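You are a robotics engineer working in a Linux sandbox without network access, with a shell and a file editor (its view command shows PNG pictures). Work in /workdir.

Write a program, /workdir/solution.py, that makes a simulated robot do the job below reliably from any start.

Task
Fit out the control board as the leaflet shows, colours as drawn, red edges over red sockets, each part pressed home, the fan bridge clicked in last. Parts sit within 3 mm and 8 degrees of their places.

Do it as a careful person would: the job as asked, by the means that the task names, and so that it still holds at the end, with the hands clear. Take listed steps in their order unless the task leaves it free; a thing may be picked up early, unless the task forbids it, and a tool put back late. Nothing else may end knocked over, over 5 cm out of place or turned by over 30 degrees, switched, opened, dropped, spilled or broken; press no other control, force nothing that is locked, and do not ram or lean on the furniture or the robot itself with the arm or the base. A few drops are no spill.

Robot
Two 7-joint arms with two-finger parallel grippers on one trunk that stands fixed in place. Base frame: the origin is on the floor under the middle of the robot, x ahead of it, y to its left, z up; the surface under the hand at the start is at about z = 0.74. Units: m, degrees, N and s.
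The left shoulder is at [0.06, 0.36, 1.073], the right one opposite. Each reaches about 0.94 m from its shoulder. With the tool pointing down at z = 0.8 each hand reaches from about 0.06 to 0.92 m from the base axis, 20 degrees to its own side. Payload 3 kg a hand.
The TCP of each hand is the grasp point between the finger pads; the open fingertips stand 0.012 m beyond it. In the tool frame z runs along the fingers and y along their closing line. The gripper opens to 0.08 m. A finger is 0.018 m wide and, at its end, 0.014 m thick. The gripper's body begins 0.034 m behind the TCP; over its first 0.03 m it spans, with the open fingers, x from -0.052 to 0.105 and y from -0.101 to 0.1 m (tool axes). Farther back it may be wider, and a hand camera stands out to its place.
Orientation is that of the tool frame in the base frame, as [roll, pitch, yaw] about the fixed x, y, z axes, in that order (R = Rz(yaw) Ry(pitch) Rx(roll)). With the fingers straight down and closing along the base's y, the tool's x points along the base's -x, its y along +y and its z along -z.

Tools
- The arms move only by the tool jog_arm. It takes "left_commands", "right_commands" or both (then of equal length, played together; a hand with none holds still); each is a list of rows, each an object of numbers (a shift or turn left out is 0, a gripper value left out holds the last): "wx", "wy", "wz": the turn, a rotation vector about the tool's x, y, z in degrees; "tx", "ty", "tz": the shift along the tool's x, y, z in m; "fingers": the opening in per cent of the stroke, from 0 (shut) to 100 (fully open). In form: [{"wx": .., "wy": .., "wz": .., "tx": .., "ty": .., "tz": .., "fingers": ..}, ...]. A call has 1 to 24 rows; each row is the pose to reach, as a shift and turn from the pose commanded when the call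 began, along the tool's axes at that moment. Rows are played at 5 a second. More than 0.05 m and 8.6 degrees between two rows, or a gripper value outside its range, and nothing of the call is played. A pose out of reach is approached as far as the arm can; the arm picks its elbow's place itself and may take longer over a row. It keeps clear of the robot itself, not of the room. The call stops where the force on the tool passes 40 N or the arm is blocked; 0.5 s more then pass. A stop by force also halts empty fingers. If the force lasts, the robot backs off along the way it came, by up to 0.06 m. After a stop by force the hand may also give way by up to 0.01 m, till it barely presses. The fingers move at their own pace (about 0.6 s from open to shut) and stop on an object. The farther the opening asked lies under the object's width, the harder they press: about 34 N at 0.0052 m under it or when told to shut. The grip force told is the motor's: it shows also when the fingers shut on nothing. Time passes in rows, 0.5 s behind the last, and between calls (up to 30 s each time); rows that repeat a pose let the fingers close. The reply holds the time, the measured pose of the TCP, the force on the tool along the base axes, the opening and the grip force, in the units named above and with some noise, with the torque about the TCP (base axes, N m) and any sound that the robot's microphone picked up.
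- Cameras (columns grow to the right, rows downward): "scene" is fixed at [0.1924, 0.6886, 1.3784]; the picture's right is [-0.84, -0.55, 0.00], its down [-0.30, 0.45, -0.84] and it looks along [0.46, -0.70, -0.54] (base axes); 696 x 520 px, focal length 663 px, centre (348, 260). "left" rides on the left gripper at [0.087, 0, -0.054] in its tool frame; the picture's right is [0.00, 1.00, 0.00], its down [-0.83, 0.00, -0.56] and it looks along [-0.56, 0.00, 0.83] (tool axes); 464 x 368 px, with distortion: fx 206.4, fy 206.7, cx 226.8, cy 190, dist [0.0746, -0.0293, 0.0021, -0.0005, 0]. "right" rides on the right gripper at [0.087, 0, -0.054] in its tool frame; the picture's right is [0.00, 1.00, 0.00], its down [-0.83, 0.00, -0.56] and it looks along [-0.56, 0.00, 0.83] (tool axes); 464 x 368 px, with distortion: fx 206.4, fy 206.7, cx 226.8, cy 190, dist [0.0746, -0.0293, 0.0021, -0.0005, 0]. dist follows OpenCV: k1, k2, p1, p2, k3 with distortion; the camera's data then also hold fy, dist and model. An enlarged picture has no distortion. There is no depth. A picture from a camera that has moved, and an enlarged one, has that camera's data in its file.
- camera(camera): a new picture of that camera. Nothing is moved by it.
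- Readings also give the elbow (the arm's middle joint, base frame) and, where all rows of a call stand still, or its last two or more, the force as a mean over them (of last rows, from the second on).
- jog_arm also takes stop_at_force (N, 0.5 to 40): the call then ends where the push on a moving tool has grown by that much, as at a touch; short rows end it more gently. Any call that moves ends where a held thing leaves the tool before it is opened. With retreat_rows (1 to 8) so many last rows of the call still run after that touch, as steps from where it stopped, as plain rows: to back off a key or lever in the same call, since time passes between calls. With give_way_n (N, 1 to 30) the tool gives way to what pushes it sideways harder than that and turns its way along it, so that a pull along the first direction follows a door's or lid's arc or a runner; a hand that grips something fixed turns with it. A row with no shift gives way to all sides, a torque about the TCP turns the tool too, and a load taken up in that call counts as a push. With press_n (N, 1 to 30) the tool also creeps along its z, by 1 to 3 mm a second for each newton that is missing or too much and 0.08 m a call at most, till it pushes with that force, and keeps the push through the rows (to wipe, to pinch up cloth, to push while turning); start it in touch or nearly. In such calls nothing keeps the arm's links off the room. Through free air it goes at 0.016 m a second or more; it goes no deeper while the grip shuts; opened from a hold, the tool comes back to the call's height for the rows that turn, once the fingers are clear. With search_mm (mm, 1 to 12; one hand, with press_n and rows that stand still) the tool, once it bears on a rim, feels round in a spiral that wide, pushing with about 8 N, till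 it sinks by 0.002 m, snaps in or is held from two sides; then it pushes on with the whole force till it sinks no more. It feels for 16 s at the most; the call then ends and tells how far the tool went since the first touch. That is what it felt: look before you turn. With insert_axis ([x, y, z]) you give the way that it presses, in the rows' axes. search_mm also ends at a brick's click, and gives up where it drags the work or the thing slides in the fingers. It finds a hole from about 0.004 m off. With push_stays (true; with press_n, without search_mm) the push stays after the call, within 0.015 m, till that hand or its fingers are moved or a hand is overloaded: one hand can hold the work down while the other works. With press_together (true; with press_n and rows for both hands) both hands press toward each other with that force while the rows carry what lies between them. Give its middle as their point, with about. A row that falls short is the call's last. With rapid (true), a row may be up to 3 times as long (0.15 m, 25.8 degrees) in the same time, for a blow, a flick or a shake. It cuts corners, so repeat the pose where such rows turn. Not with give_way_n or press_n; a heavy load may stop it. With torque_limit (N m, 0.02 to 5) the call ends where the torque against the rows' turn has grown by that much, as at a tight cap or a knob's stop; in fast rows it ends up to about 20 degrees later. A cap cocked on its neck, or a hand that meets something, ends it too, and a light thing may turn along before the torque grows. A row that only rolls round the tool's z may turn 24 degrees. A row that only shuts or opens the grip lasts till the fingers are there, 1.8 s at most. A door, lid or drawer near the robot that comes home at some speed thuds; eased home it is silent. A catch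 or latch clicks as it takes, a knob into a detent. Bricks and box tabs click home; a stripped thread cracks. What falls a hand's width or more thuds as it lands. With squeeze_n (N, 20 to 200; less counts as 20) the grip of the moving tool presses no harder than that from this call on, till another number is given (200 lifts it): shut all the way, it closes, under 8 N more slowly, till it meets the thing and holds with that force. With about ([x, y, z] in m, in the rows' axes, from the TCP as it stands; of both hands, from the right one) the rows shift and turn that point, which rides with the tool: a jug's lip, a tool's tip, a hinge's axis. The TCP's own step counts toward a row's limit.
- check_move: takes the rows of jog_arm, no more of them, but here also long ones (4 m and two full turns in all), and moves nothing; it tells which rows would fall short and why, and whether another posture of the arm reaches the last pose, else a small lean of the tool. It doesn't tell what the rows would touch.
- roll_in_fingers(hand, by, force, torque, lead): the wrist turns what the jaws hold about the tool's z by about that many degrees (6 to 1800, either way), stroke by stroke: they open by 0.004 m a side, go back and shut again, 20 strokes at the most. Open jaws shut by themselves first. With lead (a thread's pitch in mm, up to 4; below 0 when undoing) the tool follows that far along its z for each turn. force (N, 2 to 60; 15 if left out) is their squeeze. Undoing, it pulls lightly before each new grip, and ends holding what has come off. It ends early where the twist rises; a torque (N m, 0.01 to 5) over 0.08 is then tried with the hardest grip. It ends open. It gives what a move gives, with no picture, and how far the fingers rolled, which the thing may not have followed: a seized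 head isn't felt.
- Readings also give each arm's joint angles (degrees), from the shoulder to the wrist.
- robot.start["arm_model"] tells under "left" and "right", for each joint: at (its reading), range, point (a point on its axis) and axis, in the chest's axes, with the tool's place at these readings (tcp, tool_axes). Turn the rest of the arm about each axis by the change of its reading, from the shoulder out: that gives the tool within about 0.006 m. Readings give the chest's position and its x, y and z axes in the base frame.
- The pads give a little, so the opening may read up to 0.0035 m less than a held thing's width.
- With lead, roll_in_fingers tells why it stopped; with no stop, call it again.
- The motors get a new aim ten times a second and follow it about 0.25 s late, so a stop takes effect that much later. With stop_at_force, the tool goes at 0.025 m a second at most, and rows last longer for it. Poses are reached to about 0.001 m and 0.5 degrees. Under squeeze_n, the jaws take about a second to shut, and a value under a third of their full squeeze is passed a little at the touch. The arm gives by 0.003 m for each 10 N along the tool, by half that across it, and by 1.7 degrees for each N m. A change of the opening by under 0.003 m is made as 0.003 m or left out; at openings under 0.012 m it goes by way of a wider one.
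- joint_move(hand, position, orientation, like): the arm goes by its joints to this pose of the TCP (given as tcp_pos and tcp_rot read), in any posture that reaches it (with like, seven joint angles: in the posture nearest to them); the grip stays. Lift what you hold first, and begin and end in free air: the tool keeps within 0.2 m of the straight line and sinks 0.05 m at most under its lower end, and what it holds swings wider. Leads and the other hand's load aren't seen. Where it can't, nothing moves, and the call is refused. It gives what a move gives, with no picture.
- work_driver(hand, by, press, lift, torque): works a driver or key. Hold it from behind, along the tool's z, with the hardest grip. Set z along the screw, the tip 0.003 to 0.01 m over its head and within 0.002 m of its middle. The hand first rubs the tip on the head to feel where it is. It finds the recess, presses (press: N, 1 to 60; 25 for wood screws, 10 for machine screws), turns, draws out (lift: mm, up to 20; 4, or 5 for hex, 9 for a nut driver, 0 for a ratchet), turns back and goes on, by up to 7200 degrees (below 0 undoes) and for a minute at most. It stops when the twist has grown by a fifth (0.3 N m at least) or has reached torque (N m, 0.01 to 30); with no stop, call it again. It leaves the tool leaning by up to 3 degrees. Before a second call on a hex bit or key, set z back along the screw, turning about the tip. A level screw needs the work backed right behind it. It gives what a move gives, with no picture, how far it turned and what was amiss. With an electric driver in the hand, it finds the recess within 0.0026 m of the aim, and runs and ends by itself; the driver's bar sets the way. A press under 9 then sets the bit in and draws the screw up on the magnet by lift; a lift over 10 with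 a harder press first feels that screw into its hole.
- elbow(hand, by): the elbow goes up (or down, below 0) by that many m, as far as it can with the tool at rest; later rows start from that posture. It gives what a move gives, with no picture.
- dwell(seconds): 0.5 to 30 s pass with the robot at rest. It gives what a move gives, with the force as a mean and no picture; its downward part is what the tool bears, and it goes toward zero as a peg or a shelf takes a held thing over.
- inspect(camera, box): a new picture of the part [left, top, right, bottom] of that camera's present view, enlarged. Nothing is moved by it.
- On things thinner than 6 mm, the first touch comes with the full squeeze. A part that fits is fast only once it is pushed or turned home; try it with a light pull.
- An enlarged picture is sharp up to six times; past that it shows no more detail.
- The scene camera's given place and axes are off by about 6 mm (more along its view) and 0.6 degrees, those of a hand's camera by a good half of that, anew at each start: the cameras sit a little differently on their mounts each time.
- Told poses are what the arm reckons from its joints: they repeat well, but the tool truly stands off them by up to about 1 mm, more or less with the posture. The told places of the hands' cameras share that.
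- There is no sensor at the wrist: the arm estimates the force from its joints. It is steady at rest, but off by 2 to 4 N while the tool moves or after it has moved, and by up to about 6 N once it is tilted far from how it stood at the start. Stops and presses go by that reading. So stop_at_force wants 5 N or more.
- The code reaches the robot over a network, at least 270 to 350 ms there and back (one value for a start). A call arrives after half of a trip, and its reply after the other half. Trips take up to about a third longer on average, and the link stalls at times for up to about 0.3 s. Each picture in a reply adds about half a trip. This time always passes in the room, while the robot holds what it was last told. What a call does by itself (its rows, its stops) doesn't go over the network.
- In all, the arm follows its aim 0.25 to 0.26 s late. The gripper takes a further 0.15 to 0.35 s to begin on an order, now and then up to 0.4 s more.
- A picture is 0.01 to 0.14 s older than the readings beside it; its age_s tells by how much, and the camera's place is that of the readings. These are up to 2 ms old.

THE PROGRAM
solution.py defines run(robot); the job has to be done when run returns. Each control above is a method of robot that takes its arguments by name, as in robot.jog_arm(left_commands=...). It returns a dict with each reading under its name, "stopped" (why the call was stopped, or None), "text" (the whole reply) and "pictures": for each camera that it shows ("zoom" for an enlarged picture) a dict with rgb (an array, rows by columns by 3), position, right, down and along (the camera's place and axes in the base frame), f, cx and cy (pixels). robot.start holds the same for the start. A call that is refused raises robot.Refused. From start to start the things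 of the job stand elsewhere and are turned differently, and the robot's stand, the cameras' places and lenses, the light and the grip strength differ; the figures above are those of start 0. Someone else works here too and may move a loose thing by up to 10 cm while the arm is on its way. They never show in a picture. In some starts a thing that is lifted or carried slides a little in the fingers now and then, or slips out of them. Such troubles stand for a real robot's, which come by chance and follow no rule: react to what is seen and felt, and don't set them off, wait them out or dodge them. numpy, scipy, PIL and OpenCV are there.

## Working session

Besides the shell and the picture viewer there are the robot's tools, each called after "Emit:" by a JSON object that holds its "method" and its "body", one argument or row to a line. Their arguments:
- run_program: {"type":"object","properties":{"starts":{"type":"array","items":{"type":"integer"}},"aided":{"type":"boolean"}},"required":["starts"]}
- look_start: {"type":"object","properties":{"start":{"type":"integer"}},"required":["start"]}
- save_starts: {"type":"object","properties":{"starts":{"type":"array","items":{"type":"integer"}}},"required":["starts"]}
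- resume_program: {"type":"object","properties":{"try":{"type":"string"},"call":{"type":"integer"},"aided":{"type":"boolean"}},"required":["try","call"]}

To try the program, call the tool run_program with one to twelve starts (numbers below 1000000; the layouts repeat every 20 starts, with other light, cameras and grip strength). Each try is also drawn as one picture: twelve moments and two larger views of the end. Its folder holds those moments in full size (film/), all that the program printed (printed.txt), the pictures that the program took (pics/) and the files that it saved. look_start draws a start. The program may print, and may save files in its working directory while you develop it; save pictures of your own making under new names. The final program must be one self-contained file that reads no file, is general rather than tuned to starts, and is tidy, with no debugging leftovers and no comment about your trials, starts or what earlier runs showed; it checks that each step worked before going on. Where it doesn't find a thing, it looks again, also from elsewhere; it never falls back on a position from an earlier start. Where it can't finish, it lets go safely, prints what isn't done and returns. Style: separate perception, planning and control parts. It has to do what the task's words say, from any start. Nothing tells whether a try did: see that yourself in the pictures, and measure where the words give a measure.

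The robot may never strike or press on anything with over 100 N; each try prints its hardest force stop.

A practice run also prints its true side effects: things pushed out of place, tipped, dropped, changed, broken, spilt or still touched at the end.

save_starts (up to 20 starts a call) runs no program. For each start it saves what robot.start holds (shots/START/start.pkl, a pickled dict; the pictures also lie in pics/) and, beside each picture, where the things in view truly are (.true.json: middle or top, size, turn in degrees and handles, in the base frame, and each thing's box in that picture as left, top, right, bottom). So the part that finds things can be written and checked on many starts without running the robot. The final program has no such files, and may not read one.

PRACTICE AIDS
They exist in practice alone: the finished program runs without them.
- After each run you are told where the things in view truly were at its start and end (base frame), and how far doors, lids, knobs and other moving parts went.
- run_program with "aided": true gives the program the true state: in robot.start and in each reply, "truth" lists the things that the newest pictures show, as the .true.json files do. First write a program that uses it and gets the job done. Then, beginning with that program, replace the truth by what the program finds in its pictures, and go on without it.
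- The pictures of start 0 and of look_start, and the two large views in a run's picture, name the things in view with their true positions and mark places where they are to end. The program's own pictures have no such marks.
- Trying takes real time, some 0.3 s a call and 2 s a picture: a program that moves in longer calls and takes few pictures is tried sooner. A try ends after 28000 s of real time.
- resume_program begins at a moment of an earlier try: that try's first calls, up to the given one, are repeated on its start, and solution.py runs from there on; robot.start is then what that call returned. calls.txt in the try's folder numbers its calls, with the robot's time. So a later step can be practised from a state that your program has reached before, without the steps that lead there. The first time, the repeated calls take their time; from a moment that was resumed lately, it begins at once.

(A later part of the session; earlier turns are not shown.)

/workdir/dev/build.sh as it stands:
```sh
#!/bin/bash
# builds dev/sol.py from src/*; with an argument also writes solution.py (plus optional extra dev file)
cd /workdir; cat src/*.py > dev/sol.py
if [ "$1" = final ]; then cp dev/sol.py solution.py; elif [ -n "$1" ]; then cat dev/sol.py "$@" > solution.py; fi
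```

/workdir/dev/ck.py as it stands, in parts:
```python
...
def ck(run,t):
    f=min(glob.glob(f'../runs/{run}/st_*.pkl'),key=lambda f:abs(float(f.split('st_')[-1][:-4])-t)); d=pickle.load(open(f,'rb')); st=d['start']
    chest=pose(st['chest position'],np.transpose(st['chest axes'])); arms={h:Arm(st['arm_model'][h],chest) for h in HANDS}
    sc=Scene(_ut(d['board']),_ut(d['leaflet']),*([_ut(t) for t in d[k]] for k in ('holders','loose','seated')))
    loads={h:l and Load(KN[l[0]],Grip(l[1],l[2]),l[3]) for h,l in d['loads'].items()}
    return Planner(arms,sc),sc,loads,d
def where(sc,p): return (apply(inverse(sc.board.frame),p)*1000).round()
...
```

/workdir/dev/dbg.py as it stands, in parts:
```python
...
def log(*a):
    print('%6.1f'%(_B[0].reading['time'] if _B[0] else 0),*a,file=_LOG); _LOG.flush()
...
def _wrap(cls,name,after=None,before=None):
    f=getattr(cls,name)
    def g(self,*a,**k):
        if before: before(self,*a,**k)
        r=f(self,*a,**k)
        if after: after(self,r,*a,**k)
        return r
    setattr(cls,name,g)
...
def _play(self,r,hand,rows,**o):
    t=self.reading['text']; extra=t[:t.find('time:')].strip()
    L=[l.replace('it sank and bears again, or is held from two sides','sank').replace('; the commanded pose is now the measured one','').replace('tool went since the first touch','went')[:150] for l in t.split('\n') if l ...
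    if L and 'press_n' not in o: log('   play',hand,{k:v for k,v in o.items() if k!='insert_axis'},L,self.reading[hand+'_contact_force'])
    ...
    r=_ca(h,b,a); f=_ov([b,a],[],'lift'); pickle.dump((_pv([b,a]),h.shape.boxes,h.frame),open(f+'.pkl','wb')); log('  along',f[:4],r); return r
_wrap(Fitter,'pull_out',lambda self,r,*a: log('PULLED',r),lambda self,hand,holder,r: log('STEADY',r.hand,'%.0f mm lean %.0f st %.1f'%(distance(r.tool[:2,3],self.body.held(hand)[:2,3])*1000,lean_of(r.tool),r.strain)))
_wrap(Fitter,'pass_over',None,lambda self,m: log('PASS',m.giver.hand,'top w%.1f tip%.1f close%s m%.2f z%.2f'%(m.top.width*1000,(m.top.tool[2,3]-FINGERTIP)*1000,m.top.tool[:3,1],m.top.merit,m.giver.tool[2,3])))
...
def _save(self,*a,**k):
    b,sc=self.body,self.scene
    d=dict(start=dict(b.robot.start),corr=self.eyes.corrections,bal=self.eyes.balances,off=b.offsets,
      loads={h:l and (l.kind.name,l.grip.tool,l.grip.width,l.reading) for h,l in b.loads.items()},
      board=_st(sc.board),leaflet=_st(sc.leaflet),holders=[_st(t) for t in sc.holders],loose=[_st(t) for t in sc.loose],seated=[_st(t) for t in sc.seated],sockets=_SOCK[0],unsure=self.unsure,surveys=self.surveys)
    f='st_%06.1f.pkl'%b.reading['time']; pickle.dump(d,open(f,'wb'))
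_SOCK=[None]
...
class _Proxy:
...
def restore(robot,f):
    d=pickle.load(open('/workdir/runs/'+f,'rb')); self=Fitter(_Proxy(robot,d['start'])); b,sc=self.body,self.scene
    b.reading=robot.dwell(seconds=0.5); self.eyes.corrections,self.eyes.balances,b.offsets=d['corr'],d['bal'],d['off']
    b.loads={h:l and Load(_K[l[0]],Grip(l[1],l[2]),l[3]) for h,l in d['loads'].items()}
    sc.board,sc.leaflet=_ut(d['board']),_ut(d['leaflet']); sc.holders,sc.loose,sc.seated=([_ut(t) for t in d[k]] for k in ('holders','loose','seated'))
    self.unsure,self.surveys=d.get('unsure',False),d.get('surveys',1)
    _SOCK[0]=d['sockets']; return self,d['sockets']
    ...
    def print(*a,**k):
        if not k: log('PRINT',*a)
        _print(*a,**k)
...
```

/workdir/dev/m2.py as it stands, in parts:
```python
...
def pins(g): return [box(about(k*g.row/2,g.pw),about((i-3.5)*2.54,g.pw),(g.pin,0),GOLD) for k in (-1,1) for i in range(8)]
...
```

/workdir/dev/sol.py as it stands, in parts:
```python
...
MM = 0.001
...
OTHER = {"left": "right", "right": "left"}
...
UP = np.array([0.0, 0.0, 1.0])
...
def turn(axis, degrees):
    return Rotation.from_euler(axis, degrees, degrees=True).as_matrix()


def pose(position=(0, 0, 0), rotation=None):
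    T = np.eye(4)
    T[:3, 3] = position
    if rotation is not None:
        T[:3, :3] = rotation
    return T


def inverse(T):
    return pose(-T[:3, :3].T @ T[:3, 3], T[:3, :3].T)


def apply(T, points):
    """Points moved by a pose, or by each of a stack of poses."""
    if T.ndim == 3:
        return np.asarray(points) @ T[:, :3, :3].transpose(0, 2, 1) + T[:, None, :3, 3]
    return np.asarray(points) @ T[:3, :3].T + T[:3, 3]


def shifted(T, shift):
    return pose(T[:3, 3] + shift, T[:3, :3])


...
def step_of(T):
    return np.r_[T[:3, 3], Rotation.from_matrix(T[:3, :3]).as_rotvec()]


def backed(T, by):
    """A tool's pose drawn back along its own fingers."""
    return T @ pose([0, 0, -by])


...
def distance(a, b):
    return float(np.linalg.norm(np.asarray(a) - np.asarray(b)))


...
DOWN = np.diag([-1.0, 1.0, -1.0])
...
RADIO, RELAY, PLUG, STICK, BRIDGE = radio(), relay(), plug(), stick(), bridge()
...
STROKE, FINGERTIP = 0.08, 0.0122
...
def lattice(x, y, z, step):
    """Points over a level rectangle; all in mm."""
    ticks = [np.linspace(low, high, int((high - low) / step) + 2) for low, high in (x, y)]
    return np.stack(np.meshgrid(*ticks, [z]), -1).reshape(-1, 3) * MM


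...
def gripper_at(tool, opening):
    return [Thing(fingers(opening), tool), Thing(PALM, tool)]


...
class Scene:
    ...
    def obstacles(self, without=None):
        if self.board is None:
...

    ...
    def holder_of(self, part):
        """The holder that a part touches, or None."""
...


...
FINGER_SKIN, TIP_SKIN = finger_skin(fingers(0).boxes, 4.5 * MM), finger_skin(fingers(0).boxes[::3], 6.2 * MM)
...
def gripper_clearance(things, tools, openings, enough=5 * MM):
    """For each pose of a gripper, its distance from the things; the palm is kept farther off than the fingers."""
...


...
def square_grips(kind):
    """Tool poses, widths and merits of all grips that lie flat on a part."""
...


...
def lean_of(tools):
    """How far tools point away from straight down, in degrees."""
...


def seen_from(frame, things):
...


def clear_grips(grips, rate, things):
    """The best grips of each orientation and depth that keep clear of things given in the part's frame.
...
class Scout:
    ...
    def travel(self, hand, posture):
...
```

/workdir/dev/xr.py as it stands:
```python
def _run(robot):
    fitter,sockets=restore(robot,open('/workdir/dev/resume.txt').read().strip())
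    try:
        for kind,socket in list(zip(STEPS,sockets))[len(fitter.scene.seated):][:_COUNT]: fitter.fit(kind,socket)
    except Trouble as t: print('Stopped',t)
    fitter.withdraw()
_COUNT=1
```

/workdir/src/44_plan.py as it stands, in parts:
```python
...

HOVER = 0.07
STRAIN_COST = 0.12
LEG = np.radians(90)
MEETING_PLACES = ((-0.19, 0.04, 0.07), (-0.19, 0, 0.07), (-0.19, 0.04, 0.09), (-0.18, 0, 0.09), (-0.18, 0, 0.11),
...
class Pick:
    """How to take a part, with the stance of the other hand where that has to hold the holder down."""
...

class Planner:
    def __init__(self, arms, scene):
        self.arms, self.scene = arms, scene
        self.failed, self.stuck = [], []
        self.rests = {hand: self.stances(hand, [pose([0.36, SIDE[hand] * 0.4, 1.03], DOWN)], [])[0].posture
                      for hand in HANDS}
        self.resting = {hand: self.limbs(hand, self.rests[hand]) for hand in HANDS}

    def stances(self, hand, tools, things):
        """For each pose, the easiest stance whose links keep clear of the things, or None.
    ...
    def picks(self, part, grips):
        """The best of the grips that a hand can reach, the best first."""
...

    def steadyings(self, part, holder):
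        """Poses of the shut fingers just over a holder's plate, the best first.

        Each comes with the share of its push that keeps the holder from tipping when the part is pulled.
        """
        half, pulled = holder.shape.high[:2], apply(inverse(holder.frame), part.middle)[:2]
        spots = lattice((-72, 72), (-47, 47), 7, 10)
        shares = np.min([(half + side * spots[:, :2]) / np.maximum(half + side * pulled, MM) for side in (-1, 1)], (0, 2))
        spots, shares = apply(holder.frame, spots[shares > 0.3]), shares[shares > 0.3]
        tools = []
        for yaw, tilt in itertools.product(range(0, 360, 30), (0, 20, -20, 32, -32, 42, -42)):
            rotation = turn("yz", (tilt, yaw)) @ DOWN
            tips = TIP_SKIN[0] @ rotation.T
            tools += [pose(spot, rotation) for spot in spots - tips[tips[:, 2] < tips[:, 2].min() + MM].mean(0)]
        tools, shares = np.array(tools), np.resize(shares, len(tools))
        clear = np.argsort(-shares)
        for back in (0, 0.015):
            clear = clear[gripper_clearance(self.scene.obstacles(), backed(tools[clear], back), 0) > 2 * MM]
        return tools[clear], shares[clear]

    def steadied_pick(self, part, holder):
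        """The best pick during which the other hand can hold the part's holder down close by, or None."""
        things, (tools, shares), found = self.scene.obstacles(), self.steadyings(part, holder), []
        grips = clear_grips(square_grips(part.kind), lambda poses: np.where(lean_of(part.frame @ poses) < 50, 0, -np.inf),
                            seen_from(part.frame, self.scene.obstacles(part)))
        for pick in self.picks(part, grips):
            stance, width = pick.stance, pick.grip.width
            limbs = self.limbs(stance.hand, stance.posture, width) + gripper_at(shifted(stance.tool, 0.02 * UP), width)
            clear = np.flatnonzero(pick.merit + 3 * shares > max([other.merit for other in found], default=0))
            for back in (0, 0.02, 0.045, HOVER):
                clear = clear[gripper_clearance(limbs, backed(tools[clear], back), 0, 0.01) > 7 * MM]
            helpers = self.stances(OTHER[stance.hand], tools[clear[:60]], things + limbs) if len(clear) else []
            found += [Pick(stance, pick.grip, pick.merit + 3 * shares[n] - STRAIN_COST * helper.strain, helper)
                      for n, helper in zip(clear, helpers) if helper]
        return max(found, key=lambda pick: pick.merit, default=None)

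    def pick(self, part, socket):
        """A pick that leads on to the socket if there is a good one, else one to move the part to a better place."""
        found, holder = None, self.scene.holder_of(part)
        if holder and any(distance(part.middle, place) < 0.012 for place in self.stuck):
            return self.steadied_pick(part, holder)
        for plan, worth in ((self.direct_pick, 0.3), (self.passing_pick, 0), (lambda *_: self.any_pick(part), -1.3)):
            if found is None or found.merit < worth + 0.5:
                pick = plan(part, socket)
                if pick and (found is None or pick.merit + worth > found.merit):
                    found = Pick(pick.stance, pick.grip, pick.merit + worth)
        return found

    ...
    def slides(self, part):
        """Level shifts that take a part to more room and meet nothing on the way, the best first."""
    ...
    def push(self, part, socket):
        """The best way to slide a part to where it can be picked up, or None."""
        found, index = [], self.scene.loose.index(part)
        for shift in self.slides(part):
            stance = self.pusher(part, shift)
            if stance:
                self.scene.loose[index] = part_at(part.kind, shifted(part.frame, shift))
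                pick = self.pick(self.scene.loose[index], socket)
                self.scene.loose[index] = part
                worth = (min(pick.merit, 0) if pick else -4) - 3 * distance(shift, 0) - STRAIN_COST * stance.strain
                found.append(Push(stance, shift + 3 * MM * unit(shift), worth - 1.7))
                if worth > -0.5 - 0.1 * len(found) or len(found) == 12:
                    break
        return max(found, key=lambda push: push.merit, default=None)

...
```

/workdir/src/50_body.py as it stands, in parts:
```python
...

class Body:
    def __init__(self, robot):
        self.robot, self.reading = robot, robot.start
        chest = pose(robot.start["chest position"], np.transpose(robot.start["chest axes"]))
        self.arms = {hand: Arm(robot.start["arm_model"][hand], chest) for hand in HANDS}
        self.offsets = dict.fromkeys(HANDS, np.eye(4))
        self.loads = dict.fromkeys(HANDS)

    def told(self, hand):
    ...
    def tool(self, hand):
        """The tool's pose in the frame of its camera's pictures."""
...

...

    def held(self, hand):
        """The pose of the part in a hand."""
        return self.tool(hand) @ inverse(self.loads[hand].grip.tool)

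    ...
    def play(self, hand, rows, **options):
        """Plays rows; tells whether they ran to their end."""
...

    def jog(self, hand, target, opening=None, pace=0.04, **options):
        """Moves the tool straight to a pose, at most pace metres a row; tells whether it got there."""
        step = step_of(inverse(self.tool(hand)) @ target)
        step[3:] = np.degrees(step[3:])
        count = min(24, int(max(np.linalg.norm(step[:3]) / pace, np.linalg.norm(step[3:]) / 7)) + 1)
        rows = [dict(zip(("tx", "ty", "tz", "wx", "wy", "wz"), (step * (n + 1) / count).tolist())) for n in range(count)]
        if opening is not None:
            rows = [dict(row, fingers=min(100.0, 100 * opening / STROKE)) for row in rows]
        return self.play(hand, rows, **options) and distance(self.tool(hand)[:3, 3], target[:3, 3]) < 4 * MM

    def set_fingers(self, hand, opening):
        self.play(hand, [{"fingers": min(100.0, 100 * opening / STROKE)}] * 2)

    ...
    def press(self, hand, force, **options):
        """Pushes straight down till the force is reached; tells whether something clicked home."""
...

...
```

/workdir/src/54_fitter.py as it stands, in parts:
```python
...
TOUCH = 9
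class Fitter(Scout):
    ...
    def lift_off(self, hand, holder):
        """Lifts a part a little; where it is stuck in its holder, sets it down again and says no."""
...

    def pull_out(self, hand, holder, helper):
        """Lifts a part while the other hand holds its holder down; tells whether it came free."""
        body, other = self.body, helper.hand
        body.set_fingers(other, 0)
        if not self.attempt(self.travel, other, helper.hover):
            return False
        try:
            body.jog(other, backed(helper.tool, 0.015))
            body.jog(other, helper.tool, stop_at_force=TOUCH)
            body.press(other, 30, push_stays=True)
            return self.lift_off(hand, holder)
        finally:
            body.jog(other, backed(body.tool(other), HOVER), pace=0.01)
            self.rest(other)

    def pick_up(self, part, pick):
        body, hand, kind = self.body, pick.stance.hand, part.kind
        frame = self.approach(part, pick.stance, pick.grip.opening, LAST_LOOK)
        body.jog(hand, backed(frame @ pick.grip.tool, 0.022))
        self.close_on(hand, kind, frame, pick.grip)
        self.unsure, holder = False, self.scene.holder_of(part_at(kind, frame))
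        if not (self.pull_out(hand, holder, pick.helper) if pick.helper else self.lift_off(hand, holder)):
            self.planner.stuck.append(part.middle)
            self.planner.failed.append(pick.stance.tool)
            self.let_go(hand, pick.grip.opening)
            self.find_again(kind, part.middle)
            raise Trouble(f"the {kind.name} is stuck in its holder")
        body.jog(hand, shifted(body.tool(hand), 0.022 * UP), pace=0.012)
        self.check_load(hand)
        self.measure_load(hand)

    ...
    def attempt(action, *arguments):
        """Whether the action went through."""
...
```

View /workdir/v/a.png

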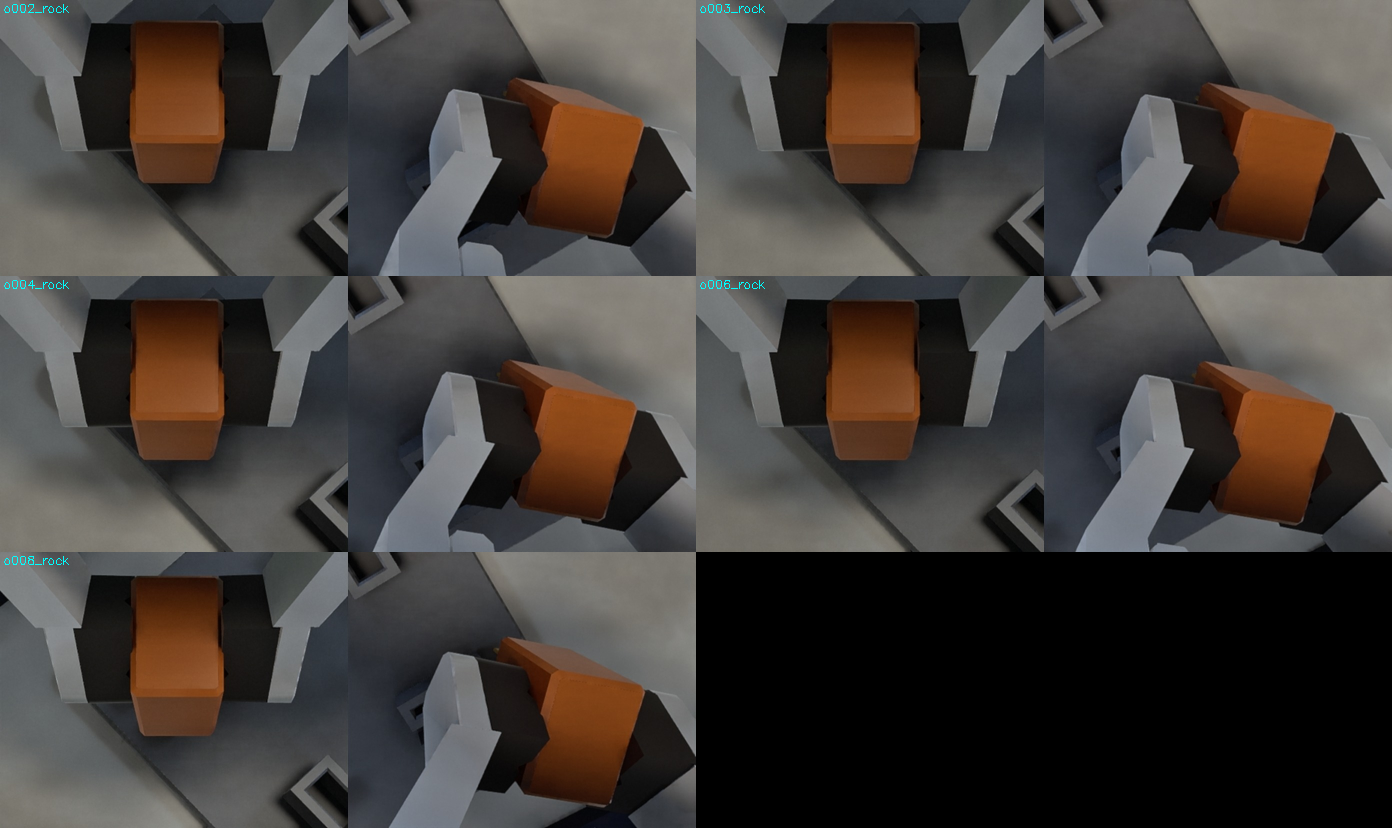

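```bash
cd /workdir; cat > /tmp/e4.py <<'E'
import sys; sys.path.insert(0,'/tmp'); from sub import *
f='src/50_body.py'
sub(f,'''    def held(self, hand):''','''    def pull(self, hand):
        """The force that draws the tool down."""
        return -self.reading[f"{hand}_contact_force"][2]

    def held(self, hand):''')
sub(f,'''        step = step_of(inverse(self.tool(hand)) @ target)
        step[3:] = np.degrees(step[3:])
        count = min(24, int(max(np.linalg.norm(step[:3]) / pace, np.linalg.norm(step[3:]) / 7)) + 1)
        rows = [dict(zip(("tx", "ty", "tz", "wx", "wy", "wz"), (step * (n + 1) / count).tolist())) for n in range(count)]
''','''        step = step_of(inverse(self.tool(hand)) @ target)
        count = min(24, int(max(np.linalg.norm(step[:3]) / pace, np.degrees(np.linalg.norm(step[3:])) / 7)) + 1)
        rows = [row_of(step * (n + 1) / count) for n in range(count)]
''')
sub(f,'''    def set_fingers(self''','''    def rock(self, hand, lift):
        """Rocks the held part from side to side while it is raised by this much; tells whether nothing stopped it."""
        swings = ROCKING * np.array([0.5, 1] + [1, 0, -1, -1, 0, 1] * 3 + [1, 0.5, 0, 0])
        poses = [shifted(rocked(self.held(hand), degrees) @ self.loads[hand].grip.tool, lift * min(n / 6, 1) * UP)
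                 for n, degrees in enumerate(swings)]
        return self.play(hand, [row_of(step_of(inverse(self.tool(hand)) @ target)) for target in poses])

    def set_fingers(self''')
sub(f,'''class Body:''','''def row_of(step):
    return dict(zip(("tx", "ty", "tz", "wx", "wy", "wz"), np.r_[step[:3], np.degrees(step[3:])].tolist()))


class Body:''')
f='src/44_plan.py'
sub(f,"HOVER = 0.07\n","HOVER = 0.07\nROCKING = 8\n")
sub(f,'''class Planner:''','''def rocked(frame, degrees):
    """A part's pose tipped about its pins."""
    return frame @ pose([0, 0, -5 * MM], turn("x", degrees)) @ pose([0, 0, 5 * MM])


class Planner:''')
cut(f,"    def steadied_pick(","    def pick(self",'''    def steadied_pick(self, part, holder):
        """The best pick for rocking a part out of its holder while the other hand holds that down, or None."""
        def rate(poses):
            return np.where(lean_of(part.frame @ poses) < 50, -np.abs(poses[:, 0, 1]), -np.inf)

        things, (tools, shares), found = self.scene.obstacles(), self.steadyings(part, holder), []
        frames = [rocked(part.frame, degrees) for degrees in (0, -ROCKING, ROCKING)] + [shifted(part.frame, 0.015 * UP)]
        around = [thing for frame in frames for thing in seen_from(frame, self.scene.obstacles(part))]
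        for pick in self.picks(part, clear_grips(square_grips(part.kind), rate, around)):
            stance, grip = pick.stance, pick.grip
            limbs = self.limbs(stance.hand, stance.posture, grip.width)
            swept = [thing for frame in frames for thing in gripper_at(frame @ grip.tool, grip.width)]
            clear = np.flatnonzero(pick.merit + 3 * shares > max([other.merit for other in found], default=-np.inf))
            for back, near in ((0, swept), (0.02, limbs), (0.045, limbs), (HOVER, limbs)):
                clear = clear[gripper_clearance(near, backed(tools[clear], back), 0) > 4 * MM]
            helpers = self.stances(OTHER[stance.hand], tools[clear[:60]], things + limbs) if len(clear) else []
            found += [Pick(stance, grip, pick.merit + 3 * shares[n] - STRAIN_COST * helper.strain, helper)
                      for n, helper in zip(clear, helpers) if helper]
        return max(found, key=lambda pick: pick.merit, default=None)

''')
f='src/54_fitter.py'
cut(f,"    def pull_out(self","    def pick_up(",'''    def work_loose(self, hand, helper):
        """Rocks a stuck part under a light pull while the other hand holds its holder down."""
        body, other, bottom = self.body, helper.hand, self.body.held(hand)[2, 3]
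        body.set_fingers(other, 0)
        self.travel(other, helper.hover)
        body.jog(other, backed(helper.tool, 0.015))
        body.jog(other, helper.tool, stop_at_force=TOUCH)
        body.press(other, 20, push_stays=True)
        for _ in range(16):
            lift = np.clip(0.4 * (12 - body.pull(hand)), 0, 4) * MM
            if not body.rock(hand, lift) or body.held(hand)[2, 3] > bottom + 0.011:
                break
        body.jog(other, backed(body.tool(other), HOVER), pace=0.01)

''')
sub(f,'''        if not (self.pull_out(hand, holder, pick.helper) if pick.helper else self.lift_off(hand, holder)):
''','''        if pick.helper:
            self.attempt(self.work_loose, hand, pick.helper)
            self.attempt(self.rest, OTHER[hand])
        if not self.lift_off(hand, holder):
''')
f='dev/dbg.py'
sub(f,"_wrap(Fitter,'pull_out',lambda self,r,*a: log('PULLED',r),lambda self,hand,holder,r:","_wrap(Body,'rock',lambda self,r,h,l: log('  rock',r,'%.1f'%(l*1000),self.reading[h+'_contact_force'],self.reading[OTHER[h]+'_contact_force'],(self.held(h)[:3,3]*1000).round(1)))\n_wrap(Fitter,'work_loose',None,lambda self,hand,r:")
sub(f,"'head pan' not in l and","'head pan' not in l and 'stops so far' not in l and")
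E
python /tmp/e4.py; dev/build.sh; cd dev;  cat > t38.py <<'E'
from ck import *
import time
for run,t in(('021_start40',777.7),('024_start40',812.2),('024_start40',888.2),('024_start40',966.4)):
  pl,sc,loads,d=ck(run,t)
  part=[p for p in sc.loose if p.kind is RELAY][0]; h=sc.holder_of(part)
  t=time.time()
  p=pl.steadied_pick(part,h); print(time.time()-t)
  if p: print(p.merit,p.stance.hand,lean_of(p.stance.tool),p.stance.tool[:3,2],p.grip.merit,p.grip.width,p.stance.strain,'|',p.helper.tool[:3,2],lean_of(p.helper.tool),p.helper.strain,apply(inverse(h.frame),p.helper.tool[:3,3])*1000)
E
OMP_NUM_THREADS=1 python t38.py
```

```text
24.3394513130188
1.7644951835627878 right 44.75681543251556 [ 0.46  0.53 -0.71] 0.8659057238371438 0.01595 1.4328374421182994 | [-0.   -0.67 -0.74] 42.00000000000001 0.4272998923716102 [-35.22   0.07  21.95]
24.336296319961548
1.520297910339951 right 44.64239968143446 [ 0.46  0.53 -0.71] 0.6281439129807986 0.01595 1.4586765577616312 | [-0.   -0.67 -0.74] 42.00000000000001 0.4272998923716102 [-35.22   0.07  21.95]
22.9942786693573
1.6860533632287962 right 44.640982784778615 [ 0.47  0.53 -0.71] 0.7851761937510755 0.01595 1.3534608407450528 | [-0.   -0.67 -0.74] 42.00000000000001 0.4272998923716102 [-35.22   0.07  21.95]
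19.255207777023315
2.20122211623863 right 29.661938557088035 [ 0.29  0.4  -0.87] 0.9997000000000242 0.01595 0.7692979326303543 | [-0.33 -0.58 -0.74] 42.0 0.331591834942499 [-25.37  38.47  21.95]
```

```bash
cd /workdir; python - <<'E'
import sys; sys.path.insert(0,'/tmp'); from sub import *
f='src/54_fitter.py'
sub(f,"if not body.rock(hand, lift) or body.held(hand)[2, 3] > bottom + 0.011:","if not body.rock(hand, lift) or (body.held(hand)[2, 3] > bottom + 0.01 and body.pull(hand) < 5):")
sub(f,"body.press(other, 20, push_stays=True)","body.press(other, 22, push_stays=True)")
sub(f,"0.4 * (12 - body","0.4 * (11 - body")
E
sed -i 's/^_COUNT=1$/_COUNT=3/' dev/xr.py; dev/build.sh dev/dbg.py dev/xr.py
```

```text
(no output)
```

Emit:
{"method": "resume_program", "body": {
  "try": "021_start40",
  "call": 342,
  "aided": true
}}

```text
start 40: the program ran to its end; ended at 1840 s after 467 calls; force stops 1, the hardest at 40 N; side effects: none; picture: runs/026_start40/film.png
truly, at the start (base frame, m): stepper driver middle [0.811, 0.308, 0.749], turned 140.0 degrees; terminal plug middle [0.711, 0.244, 0.751], turned 55.0 degrees; relay middle [0.71, 0.125, 0.762], turned -131.0 degrees; stepper driver middle [0.508, 0.162, 0.749], turned -142.0 degrees; terminal plug middle [0.538, -0.042, 0.747], turned -77.0 degrees; stepper driver middle [0.587, 0.024, 0.749], turned -85.0 degrees; blade fuse middle [0.57, -0.216, 0.756], turned -86.0 degrees; stepper driver middle [0.738, -0.17, 0.752], turned -94.0 degrees; firmware stick middle [0.578, -0.319, 0.766], turned -86.0 degrees; radio module middle [0.674, -0.393, 0.75], turned -67.0 degrees; blade fuse middle [0.63, -0.263, 0.756], turned -86.0 degrees; fan bridge middle [0.808, -0.375, 0.763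], turned -89.0 degrees; parts holder middle [0.602, -0.266, 0.748], turned -86.0 degrees; parts holder middle [0.665, 0.167, 0.746], turned -88.0 degrees
truly, at the end (base frame, m): stepper driver middle [0.725, -0.066, 0.771], turned -90.0 degrees; terminal plug middle [0.632, 0.026, 0.77], turned -90.0 degrees; relay middle [0.683, 0.012, 0.775], turned 90.0 degrees; stepper driver middle [0.725, -0.002, 0.771], turned -89.0 degrees; terminal plug middle [0.633, -0.012, 0.77], turned -90.0 degrees; stepper driver middle [0.725, -0.034, 0.771], turned -90.0 degrees; blade fuse middle [0.57, -0.216, 0.756], turned -86.0 degrees; stepper driver middle [0.725, -0.098, 0.771], turned -90.0 degrees; firmware stick middle [0.578, -0.319, 0.766], turned -86.0 degrees; radio module middle [0.681, -0.09, 0.769], turned -90.0 degrees; blade fuse middle [0.63, -0.263, 0.756], turned -86.0 degrees; fan bridge middle [0.808, -0.375, 0.763], turned -89.0 degrees; parts holder middle [0.602, -0.266, 0.748], turned -86.0 degrees; parts holder middle [0.63, 0.186, 0.746], turned -38.0 degrees
Trouble: the relay is stuck in its holder.
Trouble: the relay is stuck in its holder.
Trouble: the relay slipped out of the fingers.
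Trouble: the relay slipped out of the fingers.
Trouble: the relay did not click home.
Trouble: the relay did not click home.
Trouble: the relay did not click home.
Trouble: the relay did not click home.
Trouble: the relay slipped out of the fingers.
Trouble: the relay is stuck in its holder.
Trouble: the relay is stuck in its holder.
Trouble: the relay slipped out of the fingers.
```

```bash
cd /workdir; cut -c1-200 runs/026_start40/log.txt | head -70
```

```text
 780.8 PICK relay left w21.9 lean0 own0 m1.24 at [ 0.   0.  24.4] close [1. 0. 0.]
 789.9   conf OK o001 s0.94 c0.98 [-0.2  0.1 -0.1] [ 0.1  0.  -0.1] T err [-1.2 -1.   0.1] tilt 0/0
 794.9    shut left 0.021
 794.9   closed left 0.021 36.7 [0.4, -0.1, 0.3]
 797.2   along o002 True
 810.2   identify o003_id relay [-174.   25.   22.] T err [-1.3 -1.3  0.2] tilt 0/0
 810.2 PRINT Trouble: the relay is stuck in its holder.
 810.2 PICK relay right w15.9 lean45 own45 m1.74 at [ 7.1  0.  13.4] close [ 0. -1.  0.]
 837.8   conf OK o004 s0.94 c0.96 [-0.1  1.3  0.2] [ 0.   0.8 -0. ] T err [-2.3 -0.5  0.4] tilt 0/1
 842.9    shut right 0.0154
 842.9   closed right 0.0154 37.2 [-0.5, 0.2, 0.7]
 842.9 STEADY left 90 mm lean 42 st 0.4
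 844.7    shut left 0.0
 853.0   press left [-10.6, 1.8, 23.3] [-0.28, 0.31, 0.04] [661.6 201.2 758.6] [-179.9, -41.8, -90.2] None 
 858.6   rock True 4.0 [2.6, -2.3, -4.4] [-8.9, 0.9, 21.4] [707.4 125.  755.3]
 864.2   rock True 2.6 [0.1, -2.3, -7.9] [-8.1, 2.9, 21.9] [707.5 125.3 759.4]
 869.8   rock True 1.2 [0.3, -1.4, -7.9] [-5.0, 1.0, 23.9] [707.7 125.2 760.5]
 873.4    play right {} ['stopped in row 14 (left hand): the force on the tool passed its limit at 40 N (the readings are from after the stop)'] [2.7, -0.3, -1.9]
 873.4   rock False 1.2 [2.7, -0.3, -1.9] [-1.5, -2.6, 5.9] [708.8 125.4 759.3]
 881.2   along o005 True
 901.5   identify o006_id relay [-175.   24.   25.] T err [-1.  -1.2 -0.3] tilt 4/4
 901.5 PRINT Trouble: the relay is stuck in its holder.
 901.5 PICK relay right w15.9 lean29 own30 m1.61 at [13.2  0.  30.9] close [ 0. -1.  0.]
 927.4   conf OK o007 s0.83 c0.84 [-0.4 -1.3 -0.3] [0.1 0.  0.1] T err [-1.8 -0.  -0.6] tilt 4/4
 932.7    shut right 0.0148
 932.7   closed right 0.0148 36.8 [-1.6, -0.9, 2.6]
 932.7 STEADY left 63 mm lean 20 st 0.5
 934.7    shut left 0.0
 944.5   press left [-13.0, 2.0, 22.6] [-0.07, 0.17, 0.2] [706.8 189.3 758.7] [179.9, 19.4, 60.0] None 
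 950.1   rock True 4.0 [0.9, 0.2, -2.9] [-12.8, 2.0, 22.6] [708.  125.4 760.2]
 952.0    play right {} ['stopped in row 7 (right hand): the held thing left the tool'] [-1.4, 0.5, 1.4]
 952.0   rock False 3.2 [-1.4, 0.5, 1.4] [-13.4, 3.2, 22.8] [707.4 125.6 764. ]
 954.2    jog short left [ 2.7 -0.3  9.6] [ 0.1 -0.1  0.2]
 961.2   SLIP at [-165.   17.   71.]
 961.2 PRINT Trouble: the relay slipped out of the fingers.
 961.2 SURVEY 1
1003.3   identify o008_id relay [-177.   23.   25.] T err [-0.9 -0.4 -0.2] tilt 15/15
1003.3 surveyed; missing [] holders 2 leaflet [-37. 109.   0.]
1003.3 PICK relay right w15.9 lean33 own30 m1.47 at [-13.2   0.   30.9] close [0. 1. 0.]
1032.1   conf OK o009 s0.79 c0.84 [ 0.3  1.  -0.1] [0.  0.  0.3] T err [-1.5  0.4 -0.6] tilt 15/15
1037.5    shut right 0.0146
1037.5   closed right 0.0146 37.0 [-2.4, 0.7, 1.2]
1037.5 STEADY left 64 mm lean 20 st 1.5
1039.5    shut left 0.0
1049.4   press left [-9.9, 2.9, 22.1] [-0.09, -0.03, 0.09] [705.2 191.6 758.8] [-179.9, 19.8, 60.0] None 
1055.0   rock True 4.0 [-1.7, 2.8, -2.6] [-9.4, 3.2, 23.1] [707.6 126.2 760. ]
1057.1    play right {} ['stopped in row 7 (right hand): the held thing left the tool'] [-0.2, 2.9, 0.4]
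1057.1   rock False 3.4 [-0.2, 2.9, 0.4] [-7.1, 2.5, 22.5] [706.9 126.6 763.6]
1059.3    jog short left [ 3.4 -1.1  9.4] [ 0.2 -0.2  0.1]
1066.3   SLIP at [-174.    6.   70.]
1066.3 PRINT Trouble: the relay slipped out of the fingers.
1066.3 SURVEY 2
1118.0   identify o010_id relay [-177.   26.   25.] T err [-0.7 -1.  -0. ] tilt 21/21
1118.0 surveyed; missing [] holders 2 leaflet [-35. 109.   0.]
1118.0 PUSH relay left [-180.   32.    0.] lean0 m-2.27
1152.2   conf OK o011 s0.95 c0.98 [-0.2 -0.  -0.3] [ 0.1  0.1 -0. ] T err [-0.8 -1.2 -0.2] tilt 21/21
1179.8   identify o012_id relay [-344.   54.   24.] T err [-0.8 -1.   0.1] tilt 34/34
1179.8 PICK relay left w21.9 lean34 own0 m1.05 at [ 0.   0.  24.4] close [1. 0. 0.]
1186.5   conf OK o013 s0.89 c0.95 [ 0.2  0.1 -0.1] [-0.   0.  -0.1] T err [-0.8 -0.9 -0.1] tilt 34/34
1191.5    shut left 0.0213
1191.5   closed left 0.0213 36.6 [-1.2, 0.9, -0.8]
1194.5   hand OK o014 s0.89 c0.93 [0.2 0.1 0.1] [ 0.2 -0.1 -0.1] T err [-0.6 -0.5 -0. ] tilt 34/34
1194.5 SEAT left 5
1200.1   hand OK o015 s0.87 c0.96 [0.1 0.3 0.1] [ 0.2 -0.1  0.3] T err [-1.7 -1.   0.2] tilt 0/0
1200.1   board o016_board False s0.39
1202.5    jog short left [ 0.9 -0.4 -5.9] [-0.   0.1  0. ]
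1214.5   press NOCLICK 25 ['search_mm'] [ 3.3 10.  17.1] [-0.4  0.4  1.8] 0.0213
1216.3    jog short left [0.1 3.5 5.6] [-0.6  0.2 -0. ]
1217.5   hand OK o017 s0.84 c0.95 [-0.   0.5  0.2] [ 0.7  0.  -0.5] T err [-1.6 -0.4  0.5] tilt 0/1
1217.5 PRINT Trouble: the relay did not click home.
```

```bash
cd /workdir; cat > /tmp/e5.py <<'E'
import sys; sys.path.insert(0,'/tmp'); from sub import *
f='src/44_plan.py'
cut(f,"    def steadyings(","    def pick(self",'''    def steadyings(self, part, holder):
        """Poses of the shut fingers just over a holder's plate or sockets, the best first.

        Each comes with the share of its push that keeps the holder from tipping when the part is pulled.
        """
        shape, pulled = holder.shape, apply(inverse(holder.frame), part.middle)
        spots = np.vstack([lattice((-72, 72), (-47, 47), 4, 12), shape.middle + shape.half * UP]) + 3 * MM * UP
        shares = np.min([(shape.high + side * spots) / np.maximum(shape.high + side * pulled, MM) for side in (-1, 1)], 0)
        shares = shares[:, :2].min(1)
        spots, shares, tools = apply(holder.frame, spots[shares > 0.35]), shares[shares > 0.35], []
        for yaw, tilt in itertools.product(range(0, 360, 15), (0, 20, -20, -32, -42, -48)):
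            rotation = turn("yz", (tilt, yaw)) @ DOWN
            tips = TIP_SKIN[0] @ rotation.T
            tools += [pose(spot, rotation) for spot in spots - tips[tips[:, 2] < tips[:, 2].min() + MM].mean(0)]
        tools, shares = np.array(tools), np.resize(shares, len(tools))
        clear = np.argsort(-shares)
        for back in (0, 0.015):
            clear = clear[gripper_clearance(self.scene.obstacles(), backed(tools[clear], back), 0) > 2 * MM]
        return tools[clear], shares[clear]

    def steadied_pick(self, part, holder):
        """The best pick for rocking a part out of its holder while the other hand holds that down, or None."""
        def rate(poses):
            return np.where(lean_of(part.frame @ poses) < 50, -np.abs(poses[:, 0, 1]), -np.inf)

        things, (tools, shares), found = self.scene.obstacles(), self.steadyings(part, holder), []
        frames = [rocked(part.frame, degrees) for degrees in (0, -ROCKING, ROCKING)] + [shifted(part.frame, 0.012 * UP)]
        grips = clear_grips(square_grips(part.kind), rate, seen_from(part.frame, self.scene.obstacles(part)))
        grips = [grip for grip in grips if grip.merit > grips[0].merit - 0.3
                 and gripper_clearance(self.scene.obstacles(part), frames @ grip.tool, grip.width).min() > 0]
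        for pick in self.picks(part, grips):
            stance, grip = pick.stance, pick.grip
            limbs = self.limbs(stance.hand, stance.posture, grip.width)
            swept = [thing for frame in frames for thing in gripper_at(frame @ grip.tool, grip.width)]
            clear = np.flatnonzero(pick.merit + 3 * shares > max([other.merit for other in found], default=-np.inf))
            for back, near in ((0, limbs), (0, swept), (0.02, limbs), (0.045, limbs), (HOVER, limbs)):
                clear = clear[gripper_clearance(near, backed(tools[clear], back), 0) > 3 * MM]
            helpers = self.stances(OTHER[stance.hand], tools[clear[:60]], things + limbs) if len(clear) else []
            found += [Pick(stance, grip, pick.merit + 3 * shares[n] - STRAIN_COST * helper.strain, helper)
                      for n, helper in zip(clear, helpers) if helper]
        return max(found, key=lambda pick: pick.merit, default=None)

''')
E
python /tmp/e5.py; dev/build.sh; cd dev;  cat > t38.py <<'E'
from ck import *
import time
for run,t in(('021_start40',777.7),('024_start40',812.2),('026_start40',810),('026_start40',901)):
  pl,sc,loads,d=ck(run,t)
  part=[p for p in sc.loose if p.kind is RELAY][0]; h=sc.holder_of(part)
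  t=time.time()
  p=pl.steadied_pick(part,h); print(time.time()-t)
  if p: print('%.2f'%p.merit,p.stance.hand,lean_of(p.stance.tool).round(),p.stance.tool[:3,2],p.stance.tool[2,0].round(1),'%.2f'%p.grip.merit,p.grip.tool[:3,3]*1000,'%.1f'%p.stance.strain,'|',p.helper.tool[:3,2],p.helper.tool[2,0].round(1),lean_of(p.helper.tool).round(),'%.1f'%p.helper.strain,apply(inverse(h.frame)@p.helper.tool,[0,0,FINGERTIP])*1000)
E
OMP_NUM_THREADS=1 python t38.py
```

```text
10.19588589668274
2.06 right 45.0 [ 0.46  0.53 -0.71] 0.7 0.99 [-8.13  0.   17.25] 0.9 | [-0.17 -0.3  -0.94] -0.3 20.0 0.7 [-20.73   7.29  10.01]
9.523749351501465
2.07 right 45.0 [ 0.46  0.53 -0.71] 0.7 0.99 [-8.13  0.   17.25] 0.8 | [-0.17 -0.3  -0.94] -0.3 20.0 0.7 [-20.73   7.29  10.01]
9.758856296539307
2.06 right 45.0 [ 0.46  0.53 -0.71] 0.7 0.99 [-8.13  0.   17.25] 0.9 | [-0.17 -0.3  -0.94] -0.3 20.0 0.7 [-20.73   7.29  10.01]
10.704391956329346
2.02 right 43.0 [ 0.49  0.48 -0.73] 0.7 0.99 [10.25  0.   19.37] 0.8 | [-0.09 -0.33 -0.94] -0.3 20.0 1.2 [-19.81  44.5   10.01]
```

```bash
cd /workdir; python - <<'E'
import sys; sys.path.insert(0,'/tmp'); from sub import *
f='src/44_plan.py'
sub(f,'''        found, holder = None, self.scene.holder_of(part)
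        if holder and any(distance(part.middle, place) < 0.012 for place in self.stuck):
            return self.steadied_pick(part, holder)
''','''        holder = self.stuck_in(part)
        found = holder and self.steadied_pick(part, holder)
        if found:
            return found
''')
sub(f,'''    def steadyings(self''','''    def stuck_in(self, part):
        """The holder that a part has been found to be stuck in, or None."""
        return self.scene.holder_of(part) if any(distance(part.middle, place) < 0.015 for place in self.stuck) else None

    def steadyings(self''')
sub(f,"        for shift in self.slides(part):","        for shift in () if self.stuck_in(part) else self.slides(part):")
E
sed -i 's/^_COUNT=3$/_COUNT=1/' dev/xr.py; dev/build.sh dev/dbg.py dev/xr.py
```

```text
(no output)
```

Emit:
{"method": "resume_program", "body": {
  "try": "021_start40",
  "call": 342,
  "aided": true
}}

```text
start 40: the program ran to its end; ended at 1125 s after 146 calls; force stops 2, the hardest at 40 N; side effects: none; picture: runs/027_start40/film.png
truly, at the start (base frame, m): stepper driver middle [0.811, 0.308, 0.749], turned 140.0 degrees; terminal plug middle [0.711, 0.244, 0.751], turned 55.0 degrees; relay middle [0.71, 0.125, 0.762], turned -131.0 degrees; stepper driver middle [0.508, 0.162, 0.749], turned -142.0 degrees; terminal plug middle [0.538, -0.042, 0.747], turned -77.0 degrees; stepper driver middle [0.587, 0.024, 0.749], turned -85.0 degrees; blade fuse middle [0.57, -0.216, 0.756], turned -86.0 degrees; stepper driver middle [0.738, -0.17, 0.752], turned -94.0 degrees; firmware stick middle [0.578, -0.319, 0.766], turned -86.0 degrees; radio module middle [0.674, -0.393, 0.75], turned -67.0 degrees; blade fuse middle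 [0.63, -0.263, 0.756], turned -86.0 degrees; fan bridge middle [0.808, -0.375, 0.763], turned -89.0 degrees; parts holder middle [0.602, -0.266, 0.748], turned -86.0 degrees; parts holder middle [0.665, 0.167, 0.746], turned -88.0 degrees
truly, at the end (base frame, m): stepper driver middle [0.725, -0.066, 0.771], turned -90.0 degrees; terminal plug middle [0.708, 0.244, 0.751], turned 58.0 degrees; relay middle [0.683, 0.012, 0.775], turned 90.0 degrees; stepper driver middle [0.725, -0.002, 0.771], turned -90.0 degrees; terminal plug middle [0.538, -0.042, 0.747], turned -77.0 degrees; stepper driver middle [0.725, -0.034, 0.771], turned -90.0 degrees; blade fuse middle [0.57, -0.216, 0.756], turned -86.0 degrees; stepper driver middle [0.725, -0.098, 0.771], turned -90.0 degrees; firmware stick middle [0.578, -0.319, 0.766], turned -86.0 degrees; radio module middle [0.681, -0.09, 0.769], turned -90.0 degrees; blade fuse middle [0.63, -0.263, 0.756], turned -86.0 degrees; fan bridge middle [0.808, -0.375, 0.763], turned -89.0 degrees; parts holder middle [0.602, -0.266, 0.748], turned -86.0 degrees
Trouble: the relay is stuck in its holder.
Trouble: the relay is stuck in its holder.
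Trouble: the relay is stuck in its holder.
```

```bash
cd /workdir; cut -c1-200 runs/027_start40/log.txt | head -50
```

```text
 781.5 PICK relay left w21.9 lean0 own0 m1.24 at [ 0.   0.  24.4] close [1. 0. 0.]
 791.9   conf OK o001 s0.95 c0.97 [-0.  -0.3 -0.2] [ 0.1  0.  -0.1] T err [-0.9 -1.1  0. ] tilt 0/0
 797.6    shut left 0.021
 797.6   closed left 0.021 36.7 [0.9, 1.3, 2.4]
 799.9   along o002 True
 813.3   identify o003_id relay [-174.   26.   22.] T err [-1.3 -0.4 -0. ] tilt 0/0
 813.3 PRINT Trouble: the relay is stuck in its holder.
 813.3 PICK relay right w15.9 lean45 own45 m2.09 at [ 8.1  0.  17.3] close [0. 1. 0.]
 835.3   conf OK o004 s0.95 c0.96 [-0.2 -1.1  0. ] [-0.  0.  0.] T err [-2.   0.4  0. ] tilt 0/0
 840.2    shut right 0.0154
 840.2   closed right 0.0154 36.5 [-3.3, 0.7, 1.4]
 840.2 STEADY left 68 mm lean 20 st 0.5
 842.2    shut left 0.0
 851.8   press left [-9.4, 3.0, 22.9] [-0.1, 0.3, 0.12] [697.3 192.3 758.5] [-180.0, 19.5, 89.7] None 
 857.4   rock True 4.0 [0.0, -4.0, -3.9] [-8.5, 2.1, 22.9] [708.4 124.1 754.7]
 862.4    play right {} ['stopped in row 21 (left hand): the force on the tool passed its limit at 40 N (the readings are from after the stop)'] [-0.9, -2.1, 0.8]
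 862.4   rock False 2.8 [-0.9, -2.1, 0.8] [-2.7, 3.2, 2.2] [707.2 127.6 756. ]
 871.3   along o005 True
 891.5   identify o006_id relay [-174.   24.   23.] T err [-1.1 -0.5  0.2] tilt 2/2
 891.5 PRINT Trouble: the relay is stuck in its holder.
 891.5 PICK relay right w15.9 lean45 own45 m1.43 at [ 7.1  0.  16.2] close [0. 1. 0.]
 915.0   conf OK o007 s0.93 c0.96 [ 0.1 -1.3 -0. ] [ 0.1 -0.7  0. ] T err [-2.1  0.4  0.1] tilt 2/2
 920.1    shut right 0.0154
 920.1   closed right 0.0154 36.9 [-2.7, 2.2, 1.8]
 920.1 STEADY left 68 mm lean 20 st 1.0
 921.9    shut left 0.0
 930.4   press left [0.0, 2.3, -1.1] [-0.45, 0.01, -0.01] [707.1 192.2 759.2] [179.9, 20.0, 75.1] stopped in row 2 (left hand): the force on the tool passed its limit at 40 N (the readings are from af
 936.0   rock True 4.0 [-0.5, 0.8, -2.4] [-4.1, -0.3, 3.7] [707.  123.8 758.3]
 941.6   rock True 3.4 [-2.2, -0.2, -2.0] [-2.0, 3.3, 4.1] [706.6 124.5 761. ]
 947.2   rock True 3.6 [-2.9, 0.9, -4.8] [0.0, 0.1, 9.3] [706.5 124.5 764.8]
 952.8   rock True 2.5 [-1.6, 1.4, -5.2] [0.0, -1.5, 8.8] [707.2 124.4 767.9]
 958.4   rock True 2.3 [0.2, 2.0, -4.7] [-1.0, 0.7, 9.2] [707.5 124.3 769.4]
 960.6    jog short left [ 1.2 -0.9  4.6] [ 0.2  0.  -0.2]
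 967.4   along o008 True
 988.1   identify o009_id relay [-172.   26.   25.] T err [-0.9 -0.7 -0.1] tilt 3/3
 988.1 PRINT Trouble: the relay is stuck in its holder.
 988.1 PICK relay right w15.9 lean43 own45 m0.87 at [ 8.1  0.  17.3] close [0. 1. 0.]
1009.9   conf OK o010 s0.94 c0.99 [ 0.1 -1.2 -0.2] [ 0.1 -0.6  0. ] T err [-1.8  0.  -0.2] tilt 3/4
1014.8    shut right 0.0154
1014.8   closed right 0.0154 36.8 [-1.7, 0.0, 4.0]
1014.8 STEADY left 69 mm lean 20 st 0.6
1016.6    shut left 0.0
1026.3   press left [-12.0, 2.4, 22.6] [-0.06, 0.08, 0.19] [707.2 192.4 758.4] [-179.8, 19.7, 75.1] None 
1032.0   rock True 4.0 [0.0, -0.3, -6.8] [-7.8, 2.3, 22.0] [709.1 122.4 757.7]
1037.7   rock True 1.7 [-2.0, 0.6, 0.7] [-9.0, 2.0, 21.8] [708.1 123.1 762.8]
1043.5   rock True 4.0 [-1.2, -0.4, 0.9] [-9.2, 1.8, 21.9] [708.2 123.  767.2]
1045.7    jog short left [ 4.5 -1.7 10.8] [ 0.1 -0.1 -0.2]
1052.5   along o011 False
1054.3   hand OK o012 s0.73 c0.86 [-0.8  0.1 -1.4] [ 0.3  1.2 -0.3] T err [-2.3 -0.1 -0.3] tilt 3/3
1054.3 PUT right [352.  -6.  26.]
```

```bash
cd /workdir; python - <<'E'
import sys; sys.path.insert(0,'/tmp'); from sub import *
f='src/54_fitter.py'
sub(f,'''        body.jog(other, helper.tool, stop_at_force=TOUCH)
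        body.press(other, 22, push_stays=True)
''','''        body.jog(other, helper.tool, stop_at_force=TOUCH)
        body.jog(other, shifted(body.tool(other), -8 * MM * UP), pace=0.002, stop_at_force=TOUCH)
        body.jog(other, shifted(body.tool(other), -5 * MM * UP), pace=0.002)
''')
E
dev/build.sh dev/dbg.py dev/xr.py; echo 027_start40/st_0813.3.pkl > dev/resume.txt; grep " 81[34]\.[0-9] s" runs/027_start40/calls.txt
python - <<'E'
import sys; sys.path.insert(0,'/tmp'); from sub import *
sub('/workdir/dev/dbg.py',"sockets=_SOCK[0],unsure","sockets=_SOCK[0],stuck=self.planner.stuck,unsure")
sub('/workdir/dev/dbg.py',"    self.unsure,self.surveys=d.get","    self.planner.stuck=d.get('stuck',[p.middle for p in sc.loose if p.kind is RELAY])\n    self.unsure,self.surveys=d.get")
E
dev/build.sh dev/dbg.py dev/xr.py
```

```text
360 813.3 s joint_move
361 813.6 s inspect
```

Emit:
{"method": "resume_program", "body": {
  "try": "027_start40",
  "call": 361,
  "aided": true
}}

```text
start 40: the program ran to its end; ended at 981 s after 67 calls; force stops 0; side effects: none; picture: runs/028_start40/film.png
truly, at the start (base frame, m): stepper driver middle [0.811, 0.308, 0.749], turned 140.0 degrees; terminal plug middle [0.711, 0.244, 0.751], turned 55.0 degrees; relay middle [0.71, 0.125, 0.762], turned -131.0 degrees; stepper driver middle [0.508, 0.162, 0.749], turned -142.0 degrees; terminal plug middle [0.538, -0.042, 0.747], turned -77.0 degrees; stepper driver middle [0.587, 0.024, 0.749], turned -85.0 degrees; blade fuse middle [0.57, -0.216, 0.756], turned -86.0 degrees; stepper driver middle [0.738, -0.17, 0.752], turned -94.0 degrees; firmware stick middle [0.578, -0.319, 0.766], turned -86.0 degrees; radio module middle [0.674, -0.393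, 0.75], turned -67.0 degrees; blade fuse middle [0.63, -0.263, 0.756], turned -86.0 degrees; fan bridge middle [0.808, -0.375, 0.763], turned -89.0 degrees; parts holder middle [0.602, -0.266, 0.748], turned -86.0 degrees; parts holder middle [0.665, 0.167, 0.746], turned -88.0 degrees
truly, at the end (base frame, m): stepper driver middle [0.725, -0.066, 0.771], turned -90.0 degrees; terminal plug middle [0.711, 0.243, 0.751], turned 54.0 degrees; relay middle [0.683, 0.012, 0.775], turned 90.0 degrees; stepper driver middle [0.725, -0.002, 0.771], turned -90.0 degrees; terminal plug middle [0.538, -0.042, 0.747], turned -77.0 degrees; stepper driver middle [0.725, -0.034, 0.771], turned -90.0 degrees; blade fuse middle [0.57, -0.216, 0.756], turned -86.0 degrees; stepper driver middle [0.725, -0.098, 0.771], turned -90.0 degrees; firmware stick middle [0.578, -0.319, 0.766], turned -86.0 degrees; radio module middle [0.681, -0.09, 0.769], turned -90.0 degrees; blade fuse middle [0.63, -0.263, 0.756], turned -86.0 degrees; fan bridge middle [0.808, -0.375, 0.763], turned -89.0 degrees; parts holder middle [0.602, -0.266, 0.748], turned -86.0 degrees
```

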